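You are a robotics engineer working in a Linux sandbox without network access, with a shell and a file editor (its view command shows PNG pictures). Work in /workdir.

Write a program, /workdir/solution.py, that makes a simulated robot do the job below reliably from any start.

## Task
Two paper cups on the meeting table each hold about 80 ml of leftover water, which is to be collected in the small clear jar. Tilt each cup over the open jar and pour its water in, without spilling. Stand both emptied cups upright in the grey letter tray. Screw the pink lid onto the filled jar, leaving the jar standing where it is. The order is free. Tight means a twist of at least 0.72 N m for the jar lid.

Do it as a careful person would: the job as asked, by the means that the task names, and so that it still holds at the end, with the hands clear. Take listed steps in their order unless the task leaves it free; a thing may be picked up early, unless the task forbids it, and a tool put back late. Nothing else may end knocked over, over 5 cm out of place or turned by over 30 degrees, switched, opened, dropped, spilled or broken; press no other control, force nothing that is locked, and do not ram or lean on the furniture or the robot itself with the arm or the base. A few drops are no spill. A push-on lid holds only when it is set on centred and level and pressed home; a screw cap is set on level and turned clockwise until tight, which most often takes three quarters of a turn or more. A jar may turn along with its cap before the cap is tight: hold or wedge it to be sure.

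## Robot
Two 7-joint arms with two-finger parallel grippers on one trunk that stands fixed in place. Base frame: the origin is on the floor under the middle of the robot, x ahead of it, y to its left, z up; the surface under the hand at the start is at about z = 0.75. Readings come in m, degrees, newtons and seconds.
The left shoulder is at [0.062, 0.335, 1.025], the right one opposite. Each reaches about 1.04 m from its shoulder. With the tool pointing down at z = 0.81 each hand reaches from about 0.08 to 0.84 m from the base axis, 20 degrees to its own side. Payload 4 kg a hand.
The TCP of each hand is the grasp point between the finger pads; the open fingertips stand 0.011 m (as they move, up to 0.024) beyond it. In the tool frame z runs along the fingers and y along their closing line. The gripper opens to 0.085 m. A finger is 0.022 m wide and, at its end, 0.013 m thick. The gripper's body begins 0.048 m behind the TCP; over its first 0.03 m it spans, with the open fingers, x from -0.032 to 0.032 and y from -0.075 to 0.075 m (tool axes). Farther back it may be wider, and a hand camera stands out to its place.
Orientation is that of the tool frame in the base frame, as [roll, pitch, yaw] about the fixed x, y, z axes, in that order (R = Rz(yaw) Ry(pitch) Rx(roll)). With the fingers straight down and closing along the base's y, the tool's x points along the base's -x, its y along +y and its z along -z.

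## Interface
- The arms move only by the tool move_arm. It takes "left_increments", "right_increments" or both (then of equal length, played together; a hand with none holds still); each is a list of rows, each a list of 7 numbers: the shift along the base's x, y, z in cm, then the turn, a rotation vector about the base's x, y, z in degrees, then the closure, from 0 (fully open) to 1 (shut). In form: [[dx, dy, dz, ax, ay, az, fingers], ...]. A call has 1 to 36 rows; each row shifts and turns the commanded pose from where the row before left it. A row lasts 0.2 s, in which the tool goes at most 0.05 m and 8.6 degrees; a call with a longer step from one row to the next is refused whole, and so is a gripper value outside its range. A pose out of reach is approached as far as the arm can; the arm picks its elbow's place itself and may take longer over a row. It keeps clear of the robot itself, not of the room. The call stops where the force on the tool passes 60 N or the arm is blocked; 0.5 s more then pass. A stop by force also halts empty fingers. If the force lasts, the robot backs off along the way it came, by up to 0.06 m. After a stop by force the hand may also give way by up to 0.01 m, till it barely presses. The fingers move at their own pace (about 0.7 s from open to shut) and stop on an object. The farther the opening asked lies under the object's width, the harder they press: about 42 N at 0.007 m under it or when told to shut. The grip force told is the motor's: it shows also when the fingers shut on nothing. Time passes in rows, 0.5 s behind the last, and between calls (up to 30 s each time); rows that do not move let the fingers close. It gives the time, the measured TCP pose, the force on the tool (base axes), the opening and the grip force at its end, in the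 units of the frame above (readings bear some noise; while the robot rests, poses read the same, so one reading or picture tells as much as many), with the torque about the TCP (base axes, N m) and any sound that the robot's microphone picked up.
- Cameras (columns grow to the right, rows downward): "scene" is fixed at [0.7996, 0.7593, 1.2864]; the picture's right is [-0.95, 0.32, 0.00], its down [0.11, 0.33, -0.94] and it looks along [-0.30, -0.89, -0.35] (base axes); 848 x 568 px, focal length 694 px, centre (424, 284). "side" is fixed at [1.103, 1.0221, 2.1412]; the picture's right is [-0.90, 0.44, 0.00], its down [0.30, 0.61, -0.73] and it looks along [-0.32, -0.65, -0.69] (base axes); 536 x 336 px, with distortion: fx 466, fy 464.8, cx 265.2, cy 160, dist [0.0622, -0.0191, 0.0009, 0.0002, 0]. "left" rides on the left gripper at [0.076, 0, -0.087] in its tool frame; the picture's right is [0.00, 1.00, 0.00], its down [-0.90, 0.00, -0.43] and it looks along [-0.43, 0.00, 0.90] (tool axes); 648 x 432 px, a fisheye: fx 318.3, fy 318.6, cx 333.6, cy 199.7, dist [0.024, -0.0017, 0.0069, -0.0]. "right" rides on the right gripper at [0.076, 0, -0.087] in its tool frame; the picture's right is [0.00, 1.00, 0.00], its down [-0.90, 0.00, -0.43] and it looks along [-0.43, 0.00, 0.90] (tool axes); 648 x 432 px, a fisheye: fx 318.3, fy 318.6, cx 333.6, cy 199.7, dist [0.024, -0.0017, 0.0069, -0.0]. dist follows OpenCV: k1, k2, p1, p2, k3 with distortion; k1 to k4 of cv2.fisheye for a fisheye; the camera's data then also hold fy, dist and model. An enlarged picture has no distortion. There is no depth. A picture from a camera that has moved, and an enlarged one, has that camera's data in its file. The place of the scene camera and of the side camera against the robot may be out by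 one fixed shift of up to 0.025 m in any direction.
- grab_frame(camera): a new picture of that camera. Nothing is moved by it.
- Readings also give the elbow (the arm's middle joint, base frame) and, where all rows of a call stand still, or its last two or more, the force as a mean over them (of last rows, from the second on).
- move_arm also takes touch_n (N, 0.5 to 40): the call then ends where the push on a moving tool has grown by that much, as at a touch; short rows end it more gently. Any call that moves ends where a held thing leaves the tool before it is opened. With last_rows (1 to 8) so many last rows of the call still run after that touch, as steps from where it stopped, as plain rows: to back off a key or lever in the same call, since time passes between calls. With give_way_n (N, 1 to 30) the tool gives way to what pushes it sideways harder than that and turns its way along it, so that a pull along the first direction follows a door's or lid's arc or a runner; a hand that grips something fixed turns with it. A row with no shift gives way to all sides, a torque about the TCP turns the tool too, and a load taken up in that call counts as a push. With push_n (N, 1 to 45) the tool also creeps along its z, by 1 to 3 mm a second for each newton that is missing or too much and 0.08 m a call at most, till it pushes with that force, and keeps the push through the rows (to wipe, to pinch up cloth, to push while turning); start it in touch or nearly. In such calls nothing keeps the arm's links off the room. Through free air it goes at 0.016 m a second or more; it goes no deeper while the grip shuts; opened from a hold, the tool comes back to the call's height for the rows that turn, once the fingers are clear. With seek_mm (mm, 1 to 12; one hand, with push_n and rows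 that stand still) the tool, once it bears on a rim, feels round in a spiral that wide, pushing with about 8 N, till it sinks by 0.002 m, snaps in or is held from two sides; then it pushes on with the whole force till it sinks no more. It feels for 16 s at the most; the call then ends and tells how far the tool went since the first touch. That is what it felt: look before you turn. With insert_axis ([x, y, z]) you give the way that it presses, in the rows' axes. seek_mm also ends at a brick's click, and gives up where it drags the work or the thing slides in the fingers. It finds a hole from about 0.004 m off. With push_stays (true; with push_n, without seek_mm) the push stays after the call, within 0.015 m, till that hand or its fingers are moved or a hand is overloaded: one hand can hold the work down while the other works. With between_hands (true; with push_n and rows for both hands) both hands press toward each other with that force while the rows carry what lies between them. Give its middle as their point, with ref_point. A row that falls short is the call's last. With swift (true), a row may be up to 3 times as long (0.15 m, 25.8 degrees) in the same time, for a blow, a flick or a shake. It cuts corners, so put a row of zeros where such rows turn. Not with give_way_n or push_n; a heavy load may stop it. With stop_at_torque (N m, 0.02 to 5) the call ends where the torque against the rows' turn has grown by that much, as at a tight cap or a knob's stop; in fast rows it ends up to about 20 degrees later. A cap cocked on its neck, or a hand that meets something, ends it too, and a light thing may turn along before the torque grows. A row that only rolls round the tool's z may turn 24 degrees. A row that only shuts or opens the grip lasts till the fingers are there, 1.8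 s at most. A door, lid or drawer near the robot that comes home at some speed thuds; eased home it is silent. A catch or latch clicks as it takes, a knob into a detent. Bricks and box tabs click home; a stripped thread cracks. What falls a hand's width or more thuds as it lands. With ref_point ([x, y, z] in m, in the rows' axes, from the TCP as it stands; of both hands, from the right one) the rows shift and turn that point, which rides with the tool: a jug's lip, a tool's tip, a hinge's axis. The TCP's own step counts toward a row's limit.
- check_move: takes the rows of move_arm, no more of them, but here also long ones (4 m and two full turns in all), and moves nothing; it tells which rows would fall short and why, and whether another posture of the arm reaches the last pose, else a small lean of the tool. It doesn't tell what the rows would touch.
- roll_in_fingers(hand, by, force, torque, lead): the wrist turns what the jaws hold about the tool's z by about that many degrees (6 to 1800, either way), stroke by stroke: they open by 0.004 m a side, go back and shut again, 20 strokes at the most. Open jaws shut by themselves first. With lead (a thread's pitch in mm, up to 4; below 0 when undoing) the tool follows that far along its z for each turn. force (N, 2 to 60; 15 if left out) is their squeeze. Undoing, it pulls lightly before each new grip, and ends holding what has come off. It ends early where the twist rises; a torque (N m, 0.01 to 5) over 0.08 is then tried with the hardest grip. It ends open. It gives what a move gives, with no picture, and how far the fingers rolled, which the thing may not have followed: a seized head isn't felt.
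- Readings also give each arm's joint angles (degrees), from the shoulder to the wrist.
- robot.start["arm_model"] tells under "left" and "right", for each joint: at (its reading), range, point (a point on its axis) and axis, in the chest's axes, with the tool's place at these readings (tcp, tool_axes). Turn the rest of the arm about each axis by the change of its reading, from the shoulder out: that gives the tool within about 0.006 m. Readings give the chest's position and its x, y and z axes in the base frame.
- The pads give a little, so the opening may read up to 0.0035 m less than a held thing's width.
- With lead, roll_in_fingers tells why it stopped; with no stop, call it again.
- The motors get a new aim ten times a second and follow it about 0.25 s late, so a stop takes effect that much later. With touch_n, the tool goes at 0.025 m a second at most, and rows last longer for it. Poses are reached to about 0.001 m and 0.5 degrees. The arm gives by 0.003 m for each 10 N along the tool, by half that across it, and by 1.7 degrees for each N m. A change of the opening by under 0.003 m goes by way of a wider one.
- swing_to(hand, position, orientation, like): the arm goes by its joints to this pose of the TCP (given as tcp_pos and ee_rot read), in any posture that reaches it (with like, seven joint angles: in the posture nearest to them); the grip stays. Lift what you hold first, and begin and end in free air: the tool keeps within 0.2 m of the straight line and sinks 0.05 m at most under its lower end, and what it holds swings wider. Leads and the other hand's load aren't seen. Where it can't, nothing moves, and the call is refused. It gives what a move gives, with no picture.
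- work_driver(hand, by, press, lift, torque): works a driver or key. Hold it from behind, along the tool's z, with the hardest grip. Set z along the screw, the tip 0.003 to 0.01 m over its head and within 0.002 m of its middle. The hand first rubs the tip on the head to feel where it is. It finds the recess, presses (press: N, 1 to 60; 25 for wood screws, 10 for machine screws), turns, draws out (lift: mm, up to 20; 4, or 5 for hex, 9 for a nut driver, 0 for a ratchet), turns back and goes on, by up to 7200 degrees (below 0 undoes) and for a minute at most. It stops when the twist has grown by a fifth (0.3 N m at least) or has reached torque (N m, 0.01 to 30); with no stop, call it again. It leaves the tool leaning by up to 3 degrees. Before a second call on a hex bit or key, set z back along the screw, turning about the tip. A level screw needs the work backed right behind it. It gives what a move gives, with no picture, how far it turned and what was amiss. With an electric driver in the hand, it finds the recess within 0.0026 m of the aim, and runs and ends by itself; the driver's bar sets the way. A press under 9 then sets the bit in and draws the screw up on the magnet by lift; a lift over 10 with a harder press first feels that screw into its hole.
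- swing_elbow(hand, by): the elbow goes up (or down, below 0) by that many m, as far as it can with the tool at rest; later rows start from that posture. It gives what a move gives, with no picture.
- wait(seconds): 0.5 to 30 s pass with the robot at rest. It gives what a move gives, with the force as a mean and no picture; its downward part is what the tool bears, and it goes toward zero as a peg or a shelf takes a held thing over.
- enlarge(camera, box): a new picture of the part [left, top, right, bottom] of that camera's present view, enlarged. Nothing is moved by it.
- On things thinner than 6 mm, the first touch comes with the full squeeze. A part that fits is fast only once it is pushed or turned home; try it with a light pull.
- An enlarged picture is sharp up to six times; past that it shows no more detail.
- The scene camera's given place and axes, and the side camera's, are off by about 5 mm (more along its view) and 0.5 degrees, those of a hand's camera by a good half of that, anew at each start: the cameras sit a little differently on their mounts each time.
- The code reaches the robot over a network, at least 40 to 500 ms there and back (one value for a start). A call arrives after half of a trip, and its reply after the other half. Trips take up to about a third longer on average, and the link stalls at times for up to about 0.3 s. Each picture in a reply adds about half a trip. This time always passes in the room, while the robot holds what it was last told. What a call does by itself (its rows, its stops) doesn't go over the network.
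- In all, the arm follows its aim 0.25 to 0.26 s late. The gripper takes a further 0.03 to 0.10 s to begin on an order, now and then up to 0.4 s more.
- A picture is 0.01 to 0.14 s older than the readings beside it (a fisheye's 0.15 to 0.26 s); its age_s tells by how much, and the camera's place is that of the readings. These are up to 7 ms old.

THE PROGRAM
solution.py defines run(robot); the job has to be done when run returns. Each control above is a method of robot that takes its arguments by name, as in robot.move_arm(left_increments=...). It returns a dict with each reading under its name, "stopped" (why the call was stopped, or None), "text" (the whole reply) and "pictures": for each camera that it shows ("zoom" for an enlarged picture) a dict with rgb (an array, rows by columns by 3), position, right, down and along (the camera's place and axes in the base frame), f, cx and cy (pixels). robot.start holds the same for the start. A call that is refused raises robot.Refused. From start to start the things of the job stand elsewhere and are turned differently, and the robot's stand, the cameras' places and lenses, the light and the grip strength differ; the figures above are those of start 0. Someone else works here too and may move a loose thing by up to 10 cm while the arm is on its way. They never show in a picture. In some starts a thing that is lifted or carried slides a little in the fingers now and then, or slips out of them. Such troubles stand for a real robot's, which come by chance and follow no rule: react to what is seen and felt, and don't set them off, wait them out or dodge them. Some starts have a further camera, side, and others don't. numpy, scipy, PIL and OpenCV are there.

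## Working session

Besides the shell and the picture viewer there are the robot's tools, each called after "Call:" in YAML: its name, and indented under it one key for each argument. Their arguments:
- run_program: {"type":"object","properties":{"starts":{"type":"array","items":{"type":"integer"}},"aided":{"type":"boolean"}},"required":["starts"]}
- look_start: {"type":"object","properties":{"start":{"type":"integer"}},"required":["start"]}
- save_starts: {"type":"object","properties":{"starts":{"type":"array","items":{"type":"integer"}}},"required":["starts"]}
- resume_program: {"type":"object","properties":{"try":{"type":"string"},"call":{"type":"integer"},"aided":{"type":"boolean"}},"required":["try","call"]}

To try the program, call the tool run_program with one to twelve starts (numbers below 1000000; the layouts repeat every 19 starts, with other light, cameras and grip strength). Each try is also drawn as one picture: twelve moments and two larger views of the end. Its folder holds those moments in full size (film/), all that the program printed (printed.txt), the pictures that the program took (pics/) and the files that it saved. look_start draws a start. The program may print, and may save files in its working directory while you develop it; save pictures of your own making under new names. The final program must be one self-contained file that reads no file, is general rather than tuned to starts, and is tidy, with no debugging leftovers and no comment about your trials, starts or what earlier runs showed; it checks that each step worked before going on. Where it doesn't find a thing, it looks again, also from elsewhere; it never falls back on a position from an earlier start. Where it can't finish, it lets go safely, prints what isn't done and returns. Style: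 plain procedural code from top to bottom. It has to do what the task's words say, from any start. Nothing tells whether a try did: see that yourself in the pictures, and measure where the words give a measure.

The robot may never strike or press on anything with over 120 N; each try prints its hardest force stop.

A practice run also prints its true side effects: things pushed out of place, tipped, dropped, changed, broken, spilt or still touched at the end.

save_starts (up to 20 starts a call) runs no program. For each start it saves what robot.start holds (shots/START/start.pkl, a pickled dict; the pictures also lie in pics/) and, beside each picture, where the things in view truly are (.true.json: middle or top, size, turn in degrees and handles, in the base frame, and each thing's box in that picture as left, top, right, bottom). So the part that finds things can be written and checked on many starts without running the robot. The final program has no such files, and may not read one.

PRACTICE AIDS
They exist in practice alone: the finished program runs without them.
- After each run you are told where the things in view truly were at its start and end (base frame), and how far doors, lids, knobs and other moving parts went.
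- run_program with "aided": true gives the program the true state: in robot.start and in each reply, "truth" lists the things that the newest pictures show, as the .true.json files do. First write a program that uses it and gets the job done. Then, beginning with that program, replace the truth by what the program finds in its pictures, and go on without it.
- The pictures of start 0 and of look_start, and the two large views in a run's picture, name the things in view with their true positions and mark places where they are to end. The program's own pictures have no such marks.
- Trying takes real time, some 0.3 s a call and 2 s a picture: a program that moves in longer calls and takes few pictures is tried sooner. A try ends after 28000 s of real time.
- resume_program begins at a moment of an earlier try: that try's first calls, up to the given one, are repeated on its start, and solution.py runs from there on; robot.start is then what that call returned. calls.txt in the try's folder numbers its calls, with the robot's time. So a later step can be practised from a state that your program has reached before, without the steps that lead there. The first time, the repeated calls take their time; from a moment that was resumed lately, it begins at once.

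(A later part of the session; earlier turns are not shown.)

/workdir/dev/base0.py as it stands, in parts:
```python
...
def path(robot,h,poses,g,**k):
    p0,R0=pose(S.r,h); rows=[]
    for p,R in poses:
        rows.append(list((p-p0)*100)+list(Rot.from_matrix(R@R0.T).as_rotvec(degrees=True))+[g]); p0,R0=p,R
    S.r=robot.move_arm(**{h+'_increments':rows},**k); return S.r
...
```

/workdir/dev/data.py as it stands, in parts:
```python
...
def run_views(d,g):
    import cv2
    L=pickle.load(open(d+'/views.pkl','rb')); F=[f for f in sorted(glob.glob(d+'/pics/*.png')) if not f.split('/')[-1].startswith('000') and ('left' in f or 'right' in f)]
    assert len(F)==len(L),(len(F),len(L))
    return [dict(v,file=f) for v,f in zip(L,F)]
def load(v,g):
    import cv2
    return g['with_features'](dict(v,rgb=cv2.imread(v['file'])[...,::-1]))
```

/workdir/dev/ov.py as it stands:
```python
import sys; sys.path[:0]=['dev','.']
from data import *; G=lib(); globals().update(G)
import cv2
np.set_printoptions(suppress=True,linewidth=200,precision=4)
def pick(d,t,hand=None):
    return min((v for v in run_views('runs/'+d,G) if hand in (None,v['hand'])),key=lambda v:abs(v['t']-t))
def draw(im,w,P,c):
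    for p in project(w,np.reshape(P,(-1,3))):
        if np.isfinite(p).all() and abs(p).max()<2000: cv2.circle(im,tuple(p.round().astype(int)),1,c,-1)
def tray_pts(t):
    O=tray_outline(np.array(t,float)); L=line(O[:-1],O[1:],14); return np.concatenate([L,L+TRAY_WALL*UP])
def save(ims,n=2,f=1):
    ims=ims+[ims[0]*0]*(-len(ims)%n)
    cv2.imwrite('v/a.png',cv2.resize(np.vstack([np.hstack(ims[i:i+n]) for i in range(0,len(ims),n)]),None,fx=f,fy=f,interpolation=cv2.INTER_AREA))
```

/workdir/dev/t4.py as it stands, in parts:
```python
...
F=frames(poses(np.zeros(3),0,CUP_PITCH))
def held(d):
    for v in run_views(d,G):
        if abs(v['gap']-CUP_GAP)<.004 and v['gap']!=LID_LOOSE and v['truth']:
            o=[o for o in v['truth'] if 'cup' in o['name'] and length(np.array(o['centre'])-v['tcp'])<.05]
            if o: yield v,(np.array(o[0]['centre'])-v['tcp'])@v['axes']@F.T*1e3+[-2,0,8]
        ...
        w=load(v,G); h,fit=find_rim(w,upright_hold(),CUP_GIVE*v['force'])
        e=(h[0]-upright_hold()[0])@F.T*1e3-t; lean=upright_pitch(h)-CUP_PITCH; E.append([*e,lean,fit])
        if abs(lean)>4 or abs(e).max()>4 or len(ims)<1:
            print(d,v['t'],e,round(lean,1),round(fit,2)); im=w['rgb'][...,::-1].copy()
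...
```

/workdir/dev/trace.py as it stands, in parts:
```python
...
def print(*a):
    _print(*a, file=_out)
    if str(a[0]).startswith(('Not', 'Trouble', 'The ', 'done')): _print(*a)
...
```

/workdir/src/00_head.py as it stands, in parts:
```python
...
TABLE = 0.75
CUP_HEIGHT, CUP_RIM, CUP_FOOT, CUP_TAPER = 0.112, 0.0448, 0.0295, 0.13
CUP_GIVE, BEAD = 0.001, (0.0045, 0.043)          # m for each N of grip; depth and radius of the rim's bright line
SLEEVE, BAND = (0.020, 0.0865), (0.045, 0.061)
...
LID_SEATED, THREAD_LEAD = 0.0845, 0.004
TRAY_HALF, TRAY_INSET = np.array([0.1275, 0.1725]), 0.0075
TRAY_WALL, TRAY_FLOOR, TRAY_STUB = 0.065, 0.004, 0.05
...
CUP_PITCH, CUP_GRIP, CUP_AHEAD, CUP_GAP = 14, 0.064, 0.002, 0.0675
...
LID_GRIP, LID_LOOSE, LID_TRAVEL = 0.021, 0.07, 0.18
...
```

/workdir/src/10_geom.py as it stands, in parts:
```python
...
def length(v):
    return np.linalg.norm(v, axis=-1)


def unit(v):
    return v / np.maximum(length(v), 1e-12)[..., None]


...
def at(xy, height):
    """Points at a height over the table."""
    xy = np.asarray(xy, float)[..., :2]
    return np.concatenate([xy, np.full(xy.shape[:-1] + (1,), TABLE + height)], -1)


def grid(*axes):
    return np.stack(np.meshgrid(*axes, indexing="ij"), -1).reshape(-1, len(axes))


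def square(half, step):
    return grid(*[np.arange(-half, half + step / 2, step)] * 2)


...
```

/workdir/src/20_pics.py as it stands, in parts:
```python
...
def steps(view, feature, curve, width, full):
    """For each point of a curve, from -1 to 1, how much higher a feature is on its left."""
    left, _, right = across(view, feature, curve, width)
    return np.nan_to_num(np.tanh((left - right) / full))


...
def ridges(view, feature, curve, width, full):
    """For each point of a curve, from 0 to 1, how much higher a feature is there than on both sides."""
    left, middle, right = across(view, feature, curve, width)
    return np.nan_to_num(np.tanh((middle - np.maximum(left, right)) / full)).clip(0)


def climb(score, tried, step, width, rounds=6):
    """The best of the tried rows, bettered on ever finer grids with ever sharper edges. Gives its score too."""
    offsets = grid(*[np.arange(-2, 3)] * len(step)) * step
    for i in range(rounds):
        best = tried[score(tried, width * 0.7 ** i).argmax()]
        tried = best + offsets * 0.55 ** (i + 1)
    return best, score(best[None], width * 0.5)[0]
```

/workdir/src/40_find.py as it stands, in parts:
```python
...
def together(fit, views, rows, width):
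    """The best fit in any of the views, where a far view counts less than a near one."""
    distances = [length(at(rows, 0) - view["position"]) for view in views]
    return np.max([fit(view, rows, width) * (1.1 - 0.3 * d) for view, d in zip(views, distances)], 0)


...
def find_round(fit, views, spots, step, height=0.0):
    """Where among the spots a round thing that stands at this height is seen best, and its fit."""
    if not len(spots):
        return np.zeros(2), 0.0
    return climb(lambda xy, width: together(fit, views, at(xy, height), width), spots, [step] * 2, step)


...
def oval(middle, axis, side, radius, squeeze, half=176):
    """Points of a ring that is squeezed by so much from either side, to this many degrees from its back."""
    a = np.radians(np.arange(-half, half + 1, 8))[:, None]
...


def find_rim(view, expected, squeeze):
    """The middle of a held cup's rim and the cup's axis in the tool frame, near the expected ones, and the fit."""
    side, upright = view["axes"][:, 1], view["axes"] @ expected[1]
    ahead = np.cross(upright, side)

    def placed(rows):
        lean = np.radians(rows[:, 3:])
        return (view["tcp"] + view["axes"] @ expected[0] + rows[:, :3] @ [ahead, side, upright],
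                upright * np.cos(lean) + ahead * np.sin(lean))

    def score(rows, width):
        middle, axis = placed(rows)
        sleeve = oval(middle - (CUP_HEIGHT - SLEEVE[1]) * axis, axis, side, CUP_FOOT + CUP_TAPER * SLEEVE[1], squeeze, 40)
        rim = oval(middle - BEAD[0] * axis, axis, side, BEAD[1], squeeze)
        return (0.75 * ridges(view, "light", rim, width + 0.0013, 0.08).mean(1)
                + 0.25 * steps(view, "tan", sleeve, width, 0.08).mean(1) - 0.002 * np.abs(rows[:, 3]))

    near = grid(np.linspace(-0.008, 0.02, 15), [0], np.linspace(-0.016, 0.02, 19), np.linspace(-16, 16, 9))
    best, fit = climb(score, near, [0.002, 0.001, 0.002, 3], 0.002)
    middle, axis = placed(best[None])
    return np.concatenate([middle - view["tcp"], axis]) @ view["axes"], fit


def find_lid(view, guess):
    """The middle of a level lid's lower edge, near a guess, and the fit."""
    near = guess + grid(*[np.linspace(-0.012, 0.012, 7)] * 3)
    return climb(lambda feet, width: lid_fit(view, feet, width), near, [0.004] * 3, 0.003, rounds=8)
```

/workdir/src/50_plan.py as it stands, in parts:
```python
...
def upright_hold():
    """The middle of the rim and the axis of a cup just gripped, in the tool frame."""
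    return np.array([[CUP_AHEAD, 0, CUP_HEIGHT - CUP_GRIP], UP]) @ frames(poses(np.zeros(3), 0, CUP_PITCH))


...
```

```bash
cd /workdir; sed -i 's/0.1725\]), 0.0075/0.1725]), 0.005/' src/00_head.py; cat > dev/t11.py <<'E'
import sys; sys.path[:0]=['dev']
from ov import *
np.set_printoptions(precision=1)
rng=np.random.default_rng(0)
def two(fit,views,spots,step,h):
    score=lambda xy,width: together(fit,views,at(xy,h),width)
    best=climb(score,spots,[step]*2,step,1)[0]
    return climb(score,best+square(4*step,step/3),[step/3]*2,step*.6,4)[0]
R={}
for d in sys.argv[1:]:
    for v in run_views(d,G):
        w=None
        for o in v['truth'] or []:
            f={'paper cup':cup_fit,'plastic jar':jar_fit,'jar lid':lid_fit}.get(o['name'])
            if not f or o['tilt']>0 or o['foot_top_z'][0]>.755: continue
            c=np.array(o['centre']); h=o['foot_top_z'][0]-TABLE
            if length(at(c,0)-v['position'])>.45 or length(c-v['tcp'])<.05 or unit(c-v['position'])@v['along']<.75 or (v['gap']<.08 and f is not jar_fit): continue
            w=w or load(v,G); spots=c[:2]+rng.uniform(-.01,.01,2)+square(.054,.006)
            a,fa=find_round(f,[w],spots,.006,h); b=two(f,[w],spots,.006,h); fb=together(f,[w],at(b[None],h),.003)[0]
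            R.setdefault(o['name']+str(int(h>.002)),[]).append([length(a-c[:2])*1e3,fa,length(b-c[:2])*1e3,fb])
for k,r in R.items():
    r=np.array(r); print(k,len(r))
    for j in (0,2):
        ok=r[:,j+1]>.275; i=np.argsort(-r[ok,j])[:7]; print('   seen',ok.sum(),'median',np.median(r[ok,j]).round(1),'worst',[(round(float(e),1),round(float(f),2)) for e,f in r[ok][i,j:j+2]])
E
python dev/t11.py runs/014_* runs/013_*
```

```text
paper cup0 40
   seen 39 median 0.9 worst [(12.7, 0.34), (12.0, 0.33), (2.1, 0.66), (1.9, 0.82), (1.9, 0.82), (1.6, 0.84), (1.6, 0.82)]
   seen 39 median 0.8 worst [(2.1, 0.82), (2.1, 0.82), (2.0, 0.65), (1.7, 0.84), (1.5, 0.84), (1.4, 0.82), (1.4, 0.79)]
paper cup1 46
   seen 45 median 1.3 worst [(53.3, 0.28), (15.0, 0.67), (14.0, 0.36), (10.0, 0.9), (7.9, 0.82), (6.4, 0.34), (4.4, 0.88)]
   seen 44 median 1.3 worst [(15.7, 0.67), (9.6, 0.9), (9.4, 0.83), (5.8, 0.35), (4.2, 0.87), (3.9, 0.88), (2.7, 0.71)]
plastic jar0 71
   seen 52 median 1.1 worst [(7.7, 0.36), (2.9, 0.28), (2.7, 0.96), (2.5, 0.29), (2.4, 0.95), (2.2, 0.95), (2.2, 0.74)]
   seen 52 median 1.0 worst [(8.4, 0.36), (2.9, 0.28), (2.6, 0.96), (2.5, 0.29), (2.4, 0.74), (2.3, 0.95), (2.2, 0.97)]
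jar lid0 22
   seen 22 median 0.6 worst [(3.4, 0.94), (1.5, 0.88), (1.1, 0.95), (1.1, 0.94), (1.1, 0.9), (1.1, 0.94), (1.0, 0.99)]
   seen 22 median 0.6 worst [(3.3, 0.94), (1.2, 0.88), (1.1, 0.95), (1.1, 0.99), (1.1, 0.9), (1.0, 0.94), (1.0, 0.99)]
```

```bash
cd /workdir; python - <<'E'
def sub(f,a,b):
    s=open(f).read(); assert s.count(a)==1,(f,a,s.count(a)); open(f,'w').write(s.replace(a,b))
def between(f,a,b,new):
    s=open(f).read(); i=s.index(a); j=s.index(b,i) if b else len(s); open(f,'w').write(s[:i]+new+s[j:])
sub('src/40_find.py','''    if not len(spots):
        return np.zeros(2), 0.0
    return climb(lambda xy, width: together(fit, views, at(xy, height), width), spots, [step] * 2, step)
''','''    def score(xy, width):
        return together(fit, views, at(xy, height), width)

    if not len(spots):
        return np.zeros(2), 0.0
    rough = spots[score(spots, step).argmax()]
    best = climb(score, rough + square(4 * step, step / 3), [step / 3] * 2, 0.6 * step, rounds=4)[0]
    return best, score(best[None], 0.5 * step)[0]
''')
between('src/40_find.py','def find_rim','def find_lid','''def find_held_cup(view, expected, squeeze):
    """The middle of a held cup's rim and the cup's axis in the tool frame, near the expected ones, and the fit."""
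    side, upright = view["axes"][:, 1], view["axes"] @ expected[1]
    ahead = np.cross(upright, side)
    heights = np.array([SLEEVE[1], BAND[1], BAND[0], SLEEVE[0]])[:, None]

    def placed(rows):
        axis = upright * np.cos(np.radians(rows[:, 3:])) + ahead * np.sin(np.radians(rows[:, 3:]))
        shift = rows[:, :3] @ [ahead, side, upright] + (CUP_HEIGHT - CUP_GRIP) * (axis - upright)
        return view["tcp"] + view["axes"] @ expected[0] + shift, axis

    def score(rows, width):
        middle, axis = placed(rows)
        rim = oval(middle - BEAD[0] * axis, axis, side, BEAD[1], squeeze)
        girths = oval(middle[:, None] - (CUP_HEIGHT - heights) * axis[:, None], axis[:, None], side,
                      CUP_FOOT + CUP_TAPER * heights[:, None], squeeze, 48)
        return (0.65 * ridges(view, "light", rim, width + 0.0013, 0.08).mean(1) - 0.001 * np.abs(rows[:, 3])
                + steps(view, "tan", girths, width, 0.08).mean(2) @ [0.2, -0.12, 0.12, -0.1])

    near = grid(np.linspace(-0.008, 0.016, 13), [0], np.linspace(-0.016, 0.044, 31), np.linspace(-24, 24, 13))
    best, fit = climb(score, near, [0.002, 0.001, 0.002, 3], 0.002)
    middle, axis = placed(best[None])
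    return np.concatenate([middle - view["tcp"], axis]) @ view["axes"], fit


''')
sub('src/40_find.py','near = guess + grid(*[np.linspace(-0.012, 0.012, 7)] * 3)','near = guess + grid(*[np.linspace(-0.016, 0.016, 9)] * 2, np.linspace(-0.012, 0.028, 11))')
E
sed -i 's/find_rim/find_held_cup/g' src/*.py dev/*.py; python - <<'E'
s=open('/workdir/dev/t4.py').read().replace("<.05]","<.06]").replace("abs(v['gap']-CUP_GAP)<.004 and v['gap']!=LID_LOOSE","abs(v['gap']-CUP_GAP)<.005 and v['gap']!=LID_LOOSE").replace("abs(lean)>4 or abs(e).max()>4 or len(ims)<1","abs(lean)>4 or abs(e).max()>3.5 or fit<.35")
s=s.replace("e=(h[0]-upright_hold()[0])@F.T*1e3-t","e=(h[0]-.056*h[1]-upright_hold()[0]+.056*upright_hold()[1])@F.T*1e3-t")
open('/workdir/dev/t4.py','w').write(s)
E
time python dev/t4.py runs/013_* runs/014_*
```

```text
runs/013_start19 233.1 [ 0.62  0.8  -6.28] -2.2 0.47
runs/013_start19 241.2 [  3.5    0.29 -14.11] -3.7 0.44
runs/014_start28 163.9 [-2.15 -0.45  3.5 ] -8.4 0.86
runs/014_start28 225.2 [ 1.31 -0.59 -4.63] -0.9 0.47
runs/014_start28 231.4 [ 0.75 -0.4  -4.11] -0.9 0.48
runs/014_start28 231.4 [ 0.84 -0.39 -4.03] -0.8 0.48
runs/014_start28 262.4 [ 0.79 -0.53  0.22] -4.0 0.63
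runs/014_start28 271.1 [-0.35 -0.59  0.07] -4.2 0.71
runs/014_start33 108.7 [ 0.83 -0.62 -6.14] -2.6 0.51
runs/014_start33 114.0 [-2.33 -0.39  7.8 ] 0.2 0.52
runs/014_start33 151.1 [  2.32   0.9  -11.17] -3.7 0.46
runs/014_start33 151.1 [  2.11   0.53 -10.32] -3.7 0.45
runs/014_start37 282.3 [  2.25  -0.16 -13.84] -3.7 0.43
runs/014_start37 291.9 [  2.49   0.44 -12.34] -3.5 0.47
173 mean [-0.26 -0.23 -0.13 -1.07  0.58] sd [0.8  0.55 2.55 0.98 0.08] min fit 0.39
real	1m15.706s
user	1m10.979s
sys	0m3.885s
```

```bash
cd /workdir && ls && wc -l src/* && cat src/00_head.py src/10_geom.py src/20_pics.py
```

```text
build.sh
dev
mont.py
pics
runs
shots
solution.py
src
src_v1
start0
v
   45 src/00_head.py
   74 src/10_geom.py
   69 src/20_pics.py
   17 src/30_calib.py
  126 src/40_find.py
  202 src/50_plan.py
  143 src/60_move.py
   90 src/70_look.py
  131 src/80_cups.py
  142 src/85_lid.py
   40 src/90_run.py
 1079 total
"""Pour two paper cups into the jar, stand them in the letter tray, and screw the jar's lid on.

The hand cameras find the things. A pose is a row of x, y, z, azimuth, pitch and roll: the fingers
point along the azimuth, pitched down, and at no roll they close level, with the camera on top.
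A plan is a list of poses. Each step makes many plans and takes the easiest that the arm can follow.
"""
from types import SimpleNamespace

import cv2
import numpy as np
from scipy.spatial.transform import Rotation

# The things (m). Heights count from the surface that a thing stands on.
TABLE = 0.75
CUP_HEIGHT, CUP_RIM, CUP_FOOT, CUP_TAPER = 0.112, 0.0448, 0.0295, 0.13
CUP_GIVE, BEAD = 0.001, (0.0045, 0.043)          # m for each N of grip; depth and radius of the rim's bright line
SLEEVE, BAND = (0.020, 0.0865), (0.045, 0.061)
JAR_HEIGHT, JAR_RADIUS = 0.093, 0.036
RING_HEIGHT, RING_RADIUS = 0.076, 0.029
LID_HEIGHT, LID_RADIUS = 0.015, 0.0305
LID_SEATED, THREAD_LEAD = 0.0845, 0.004
TRAY_HALF, TRAY_INSET = np.array([0.1275, 0.1725]), 0.005
TRAY_WALL, TRAY_FLOOR, TRAY_STUB = 0.065, 0.004, 0.05

# The robot.
HANDS = ("left", "right")
SIDE = {"left": 1, "right": -1}
OTHER = {"left": "right", "right": "left"}
SHOULDER = {hand: np.array([0.062, 0.335 * SIDE[hand], 1.025]) for hand in HANDS}
UPPER_ARM, FOREARM, HAND_LENGTH = 0.4208, 0.3143, 0.3095
FULL_GAP = 0.085
CAMERA_MOUNT, CAMERA_TILT = np.array([0.076, 0.0, -0.087]), np.radians(25.5)
UP = np.array([0.0, 0.0, 1.0])

# How the things are handled.
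TRAVEL = 0.22                                    # height of the TCP at which a held cup clears everything
CUP_PITCH, CUP_GRIP, CUP_AHEAD, CUP_GAP = 14, 0.064, 0.002, 0.0675
CUP_LEANS = (0, 8, 15)                           # degrees by which a cup may be set down on the edge of its foot
JAR_PITCH, JAR_GRIP, JAR_AHEAD = 6, 0.052, 0.008
LID_GRIP, LID_LOOSE, LID_TRAVEL = 0.021, 0.07, 0.18
TIGHT, TIGHT_ENOUGH = 1.05, 0.8                  # N m
POUR = np.array([                                # tilt; the lip's distance short of the jar's axis, and over its mouth
    [40, 0.012, 0.125], [40, 0.012, 0.05], [54, 0.008, 0.028], [64, 0.006, 0.017],
    [73, 0.005, 0.013], [90, 0.004, 0.012], [108, 0.002, 0.012]])
GLANCES = ((30, 30), (30, 55), (0, 30), (0, 60), (-35, 35), (45, 20), (-35, 60))    # inward azimuth, pitch


# ---------------------------------------------------------------- geometry

def length(v):
    return np.linalg.norm(v, axis=-1)


def unit(v):
    return v / np.maximum(length(v), 1e-12)[..., None]


def heading(degrees):
    """Level unit vectors that point this many degrees left of the base's x."""
    a = np.radians(degrees)
    return np.stack([np.cos(a), np.sin(a), np.zeros_like(a)], -1)


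def bearing(v):
    return np.degrees(np.arctan2(v[..., 1], v[..., 0]))


def at(xy, height):
    """Points at a height over the table."""
    xy = np.asarray(xy, float)[..., :2]
    return np.concatenate([xy, np.full(xy.shape[:-1] + (1,), TABLE + height)], -1)


def grid(*axes):
    return np.stack(np.meshgrid(*axes, indexing="ij"), -1).reshape(-1, len(axes))


def square(half, step):
    return grid(*[np.arange(-half, half + step / 2, step)] * 2)


def line(a, b, count):
    return a[..., None, :] + np.linspace(0, 1, count)[:, None] * (b - a)[..., None, :]


def arc(centre, radius, azimuth, start, stop, count):
    """Level arcs, with their ends given in degrees from an azimuth."""
    return centre[..., None, :] + radius * heading(np.asarray(azimuth)[..., None] + np.linspace(start, stop, count))


def on_tray(tray, points):
    """Points given along the tray's own x and y, on the table, for rows of x, y, yaw."""
    yaw = tray[..., 2:]
    return at(tray, 0)[..., None, :] + points[:, :1] * heading(yaw) + points[:, 1:] * heading(yaw + 90)


def tray_outline(tray, inset=0.0):
    """The tray's wall on the table, anticlockwise from one end of the gap in its front to the other."""
    x, y = TRAY_HALF - inset
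    return on_tray(tray, np.array([[x - TRAY_STUB, -y], [x, -y], [x, y], [-x, y], [-x, -y], [TRAY_STUB - x, -y]]))


def poses(points, azimuth, pitch, roll=0.0):
    return np.stack(np.broadcast_arrays(*np.moveaxis(points, -1, 0), azimuth, pitch, roll), -1).astype(float)


def frames(pose):
    """The tool's axes at poses, as the columns of matrices."""
    turns = Rotation.from_euler("ZYZ", pose.reshape(-1, 6)[:, 3:] + [0, 90, 180], degrees=True)
    return turns.as_matrix().reshape(pose.shape[:-1] + (3, 3))


def shifted(pose, back=0.0, up=0.0):
    """Poses drawn back against their azimuth and raised."""
    return np.concatenate([pose[..., :3] - back * heading(pose[..., 3]) + up * UP, pose[..., 3:]], -1)


def raised(pose, height=TRAVEL):
    return shifted(pose, up=np.maximum(TABLE + height - pose[..., 2:3], 0))


# ---------------------------------------------------------------- pictures

def with_features(picture):
    """The picture with maps of how bright, pink, tan and tray-grey each pixel is."""
    r, g, b = cv2.split(cv2.GaussianBlur(picture["rgb"].astype(np.float32), (0, 0), 0.6))
    total = r + g + b + 30
    light = np.log(total)
    bright = light > np.percentile(light, 70)
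    red, blue = (hue - np.median(hue[bright]) for hue in ((r - g) / total, (b - g) / total))
    return dict(picture, light=light, pink=np.minimum(red, 2 * blue), tan=np.minimum(red - blue, -3 * blue),
                grey=np.exp(-((red + 0.018) ** 2 + (blue - 0.03) ** 2) / 0.022 ** 2),
                colour=cv2.merge([light, 5 * red, 5 * blue]))


def project(view, points):
    """Pixels of base-frame points in a fisheye view."""
    axes = np.array([view["right"], view["down"], view["along"]])
    x, y, z = np.moveaxis((points - view["position"]) @ axes.T, -1, 0)
    r = np.hypot(x, y) + 1e-9
    angle = np.arctan2(r, z)
    scale = angle * np.polyval([*view["dist"][::-1], 1], angle * angle) / r
    return np.stack([view["f"] * x * scale + view["cx"], view["fy"] * y * scale + view["cy"]], -1)


def sample(image, pixels):
    """The image's values at these pixels, NaN outside it."""
    flat = pixels.reshape(-1, 2).astype(np.float32)
    padded = np.pad(flat, ((0, -len(flat) % 1024), (0, 0))).reshape(-1, 1024, 2)
    values = cv2.remap(image, padded, None, cv2.INTER_LINEAR, borderValue=(np.nan,) * 4)
    return values.reshape(-1, *image.shape[2:])[:len(flat)].reshape(pixels.shape[:-1] + image.shape[2:])


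def across(view, feature, curve, width):
    """A feature left of, on and right of curves (..., n, 3), about this many metres to either side."""
    reach = np.clip(width * view["f"] / length(curve[..., 0, :] - view["position"]).mean(), 1, 16)
    image = cv2.GaussianBlur(view[feature], (0, 0), 0.4 * reach)
    pixels = project(view, curve)
    left = unit(np.gradient(pixels, axis=-2))[..., ::-1] * [reach, -reach]
    return sample(image, pixels + left), sample(image, pixels), sample(image, pixels - left)


def steps(view, feature, curve, width, full):
    """For each point of a curve, from -1 to 1, how much higher a feature is on its left."""
    left, _, right = across(view, feature, curve, width)
    return np.nan_to_num(np.tanh((left - right) / full))


def edges(view, curve, width, full):
    """For each point of a curve, from 0 to 1, how much the colour changes across it."""
    left, middle, right = across(view, "colour", curve, width)
    change = length(left - middle) + length(right - middle)
    return np.nan_to_num(np.tanh(change / full))


def ridges(view, feature, curve, width, full):
    """For each point of a curve, from 0 to 1, how much higher a feature is there than on both sides."""
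    left, middle, right = across(view, feature, curve, width)
    return np.nan_to_num(np.tanh((middle - np.maximum(left, right)) / full)).clip(0)


def climb(score, tried, step, width, rounds=6):
    """The best of the tried rows, bettered on ever finer grids with ever sharper edges. Gives its score too."""
    offsets = grid(*[np.arange(-2, 3)] * len(step)) * step
    for i in range(rounds):
        best = tried[score(tried, width * 0.7 ** i).argmax()]
        tried = best + offsets * 0.55 ** (i + 1)
    return best, score(best[None], width * 0.5)[0]
```

```bash
cd /workdir && cat src/30_calib.py src/40_find.py
```

```text
def camera_place(view):
    """Where a hand's camera sits in the tool frame, from the edges of the open finger pads. Gives the fit too."""
    c, s = np.cos(CAMERA_TILT), np.sin(CAMERA_TILT)
    view = dict(view, position=np.zeros(3), right=[0, 1, 0], down=[-c, 0, -s], along=[-s, 0, c])
    y = FULL_GAP / 2
    corners = np.array([[[0.011, y + 0.0055, 0.0071], [0.011, y + 0.001, 0.0071]],
                        [[0.006, y, 0.011], [-0.006, y, 0.011]],
                        [[-0.011, y, 0.005], [-0.011, y, -0.022]]])
    pad = line(corners[:, 0], corners[:, 1], 10)
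    outline = np.concatenate([pad[:, ::-1], pad * [1, -1, 1]])

    def score(places, width):
        return steps(view, "light", outline - places[:, None, None], width, 1.0).mean((1, 2))

    return climb(score, CAMERA_MOUNT + grid(*[np.linspace(-0.01, 0.01, 15)] * 3), [0.0014] * 3, 0.0012)


# ---------------------------------------------------------------- finding things
# Each *_fit says, from about 0 to 1, how well a view shows the thing with its foot at each of some points.

def cup_fit(view, feet, width):
    """A white rim over a tan sleeve with a dark band."""
    facing = bearing(view["position"] - feet)

    def girth(height, start, stop, count=8):
        return arc(feet + height * UP, CUP_FOOT + CUP_TAPER * height, facing, start, stop, count)

    sleeve = np.stack([girth(SLEEVE[0], -55, 55), girth(SLEEVE[1], 60, -60)], 1)
    band = np.stack([girth(BAND[0], 55, -55), girth(BAND[1], -55, 55)], 1)
    rim = arc(feet + CUP_HEIGHT * UP, CUP_RIM, facing, 0, 345, 24)
    return (0.5 * steps(view, "tan", sleeve, width, 0.08).mean((1, 2))
            + 0.2 * steps(view, "tan", band, width, 0.08).mean((1, 2)) + 0.3 * edges(view, rim, width, 0.3).mean(1))


def jar_fit(view, feet, width):
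    """A thin pink ring round the neck."""
    return ridges(view, "pink", arc(feet + RING_HEIGHT * UP, RING_RADIUS, 0, 0, 350, 36), width + 0.003, 0.03).mean(1)


def lid_fit(view, feet, width):
    """A level pink disc, whose outline is its lower edge where the side faces the camera, else its upper one."""
    low = arc(feet, LID_RADIUS, 0, 0, 350, 36)
    facing = ((low - feet[:, None]) * (view["position"] - low)).sum(-1) > 0
    lower, upper = steps(view, "pink", np.stack([low, low + LID_HEIGHT * UP]), width, 0.1)
    return np.where(facing, lower, upper).mean(1)


def tray_fit(view, trays, width):
    """A grey box with a gap in its front, for rows of x, y, yaw."""
    low, high = (line(corners[:, [1, 2, 3, 5]], corners[:, [2, 3, 4, 0]], 14)[:, :, 1:-1]
                 for corners in (tray_outline(trays, TRAY_INSET), tray_outline(trays) + TRAY_WALL * UP))
    outward = np.cross(low[:, :, -1] - low[:, :, 0], high[:, :, 0] - low[:, :, 0])
    lower = ((outward * (view["position"] - low[:, :, 0])).sum(-1) > 0) | [False, False, False, True]
    outline = steps(view, "grey", np.where(lower[..., None, None], low, high), width, 0.5).mean((1, 2))
    return 0.7 * outline + edges(view, high, width, 0.4).mean(2) @ [0.12, 0.12, 0.12, -0.12]


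def together(fit, views, rows, width):
    """The best fit in any of the views, where a far view counts less than a near one."""
    distances = [length(at(rows, 0) - view["position"]) for view in views]
    return np.max([fit(view, rows, width) * (1.1 - 0.3 * d) for view, d in zip(views, distances)], 0)


def showing(views, feature, height, spread, level, spots):
    """The spots that have a feature of at least this level within some pixels, in any view."""
    kernel = np.ones((spread, spread), np.uint8)
    values = [sample(cv2.dilate(cv2.blur(view[feature], (2, 2)), kernel), project(view, at(spots, height))) for view in views]
    return spots[np.nan_to_num(values).max(0) > level]


def find_round(fit, views, spots, step, height=0.0):
    """Where among the spots a round thing that stands at this height is seen best, and its fit."""
    def score(xy, width):
        return together(fit, views, at(xy, height), width)

    if not len(spots):
        return np.zeros(2), 0.0
    rough = spots[score(spots, step).argmax()]
    best = climb(score, rough + square(4 * step, step / 3), [step / 3] * 2, 0.6 * step, rounds=4)[0]
    return best, score(best[None], 0.5 * step)[0]


def find_tray(views, spots, yaws, last=None):
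    """The tray's x, y and yaw, and its fit. What the views leave open stays as it last was."""
    def score(rows, width):
        change = 0 if last is None else length((rows - last) * [1, 1, 0.003])
        return together(tray_fit, views, rows, width) - np.minimum(2 * change, 0.06)

    trays = np.array([[*spot, yaw] for spot in spots for yaw in yaws])
    starts = trays[np.argsort(-score(trays, 0.015))[:4]]
    return max((climb(score, start[None], [0.015, 0.015, 6], 0.012) for start in starts), key=lambda found: found[1])


def find_table_edge(views, thing):
    """The table's near edge, as the azimuth of the way onto the table and the edge's distance from the base."""
    def score(lines, width):
        ahead, left = heading(lines[:, 0]), heading(lines[:, 0] + 90)
        middle = at(ahead * lines[:, 1:] + left * (left @ thing)[:, None], 0)
        edge = line(middle + 0.7 * left, middle - 0.7 * left, 50)
        behind = ahead @ thing > lines[:, 1]
        return behind * sum(steps(view, "light", edge, width, 0.6).mean(1) for view in views)

    return climb(score, grid(np.arange(-70, 71, 2), np.arange(0.05, 0.9, 0.015)), [2, 0.015], 0.02)[0]


def oval(middle, axis, side, radius, squeeze, half=176):
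    """Points of a ring that is squeezed by so much from either side, to this many degrees from its back."""
    a = np.radians(np.arange(-half, half + 1, 8))[:, None]
    return (middle[..., None, :] - (radius - squeeze) * np.sin(a) * side
            + radius * np.cos(a) * np.cross(side, axis)[..., None, :])


def find_held_cup(view, expected, squeeze):
    """The middle of a held cup's rim and the cup's axis in the tool frame, near the expected ones, and the fit."""
    side, upright = view["axes"][:, 1], view["axes"] @ expected[1]
    ahead = np.cross(upright, side)
    heights = np.array([SLEEVE[1], BAND[1], BAND[0], SLEEVE[0]])[:, None]

    def placed(rows):
        axis = upright * np.cos(np.radians(rows[:, 3:])) + ahead * np.sin(np.radians(rows[:, 3:]))
        shift = rows[:, :3] @ [ahead, side, upright] + (CUP_HEIGHT - CUP_GRIP) * (axis - upright)
        return view["tcp"] + view["axes"] @ expected[0] + shift, axis

    def score(rows, width):
        middle, axis = placed(rows)
        rim = oval(middle - BEAD[0] * axis, axis, side, BEAD[1], squeeze)
        girths = oval(middle[:, None] - (CUP_HEIGHT - heights) * axis[:, None], axis[:, None], side,
                      CUP_FOOT + CUP_TAPER * heights[:, None], squeeze, 48)
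        return (0.65 * ridges(view, "light", rim, width + 0.0013, 0.08).mean(1) - 0.001 * np.abs(rows[:, 3])
                + steps(view, "tan", girths, width, 0.08).mean(2) @ [0.2, -0.12, 0.12, -0.1])

    near = grid(np.linspace(-0.008, 0.016, 13), [0], np.linspace(-0.016, 0.044, 31), np.linspace(-24, 24, 13))
    best, fit = climb(score, near, [0.002, 0.001, 0.002, 3], 0.002)
    middle, axis = placed(best[None])
    return np.concatenate([middle - view["tcp"], axis]) @ view["axes"], fit


def find_lid(view, guess):
    """The middle of a level lid's lower edge, near a guess, and the fit."""
    near = guess + grid(*[np.linspace(-0.016, 0.016, 9)] * 2, np.linspace(-0.012, 0.028, 11))
    return climb(lambda feet, width: lid_fit(view, feet, width), near, [0.004] * 3, 0.003, rounds=8)
```

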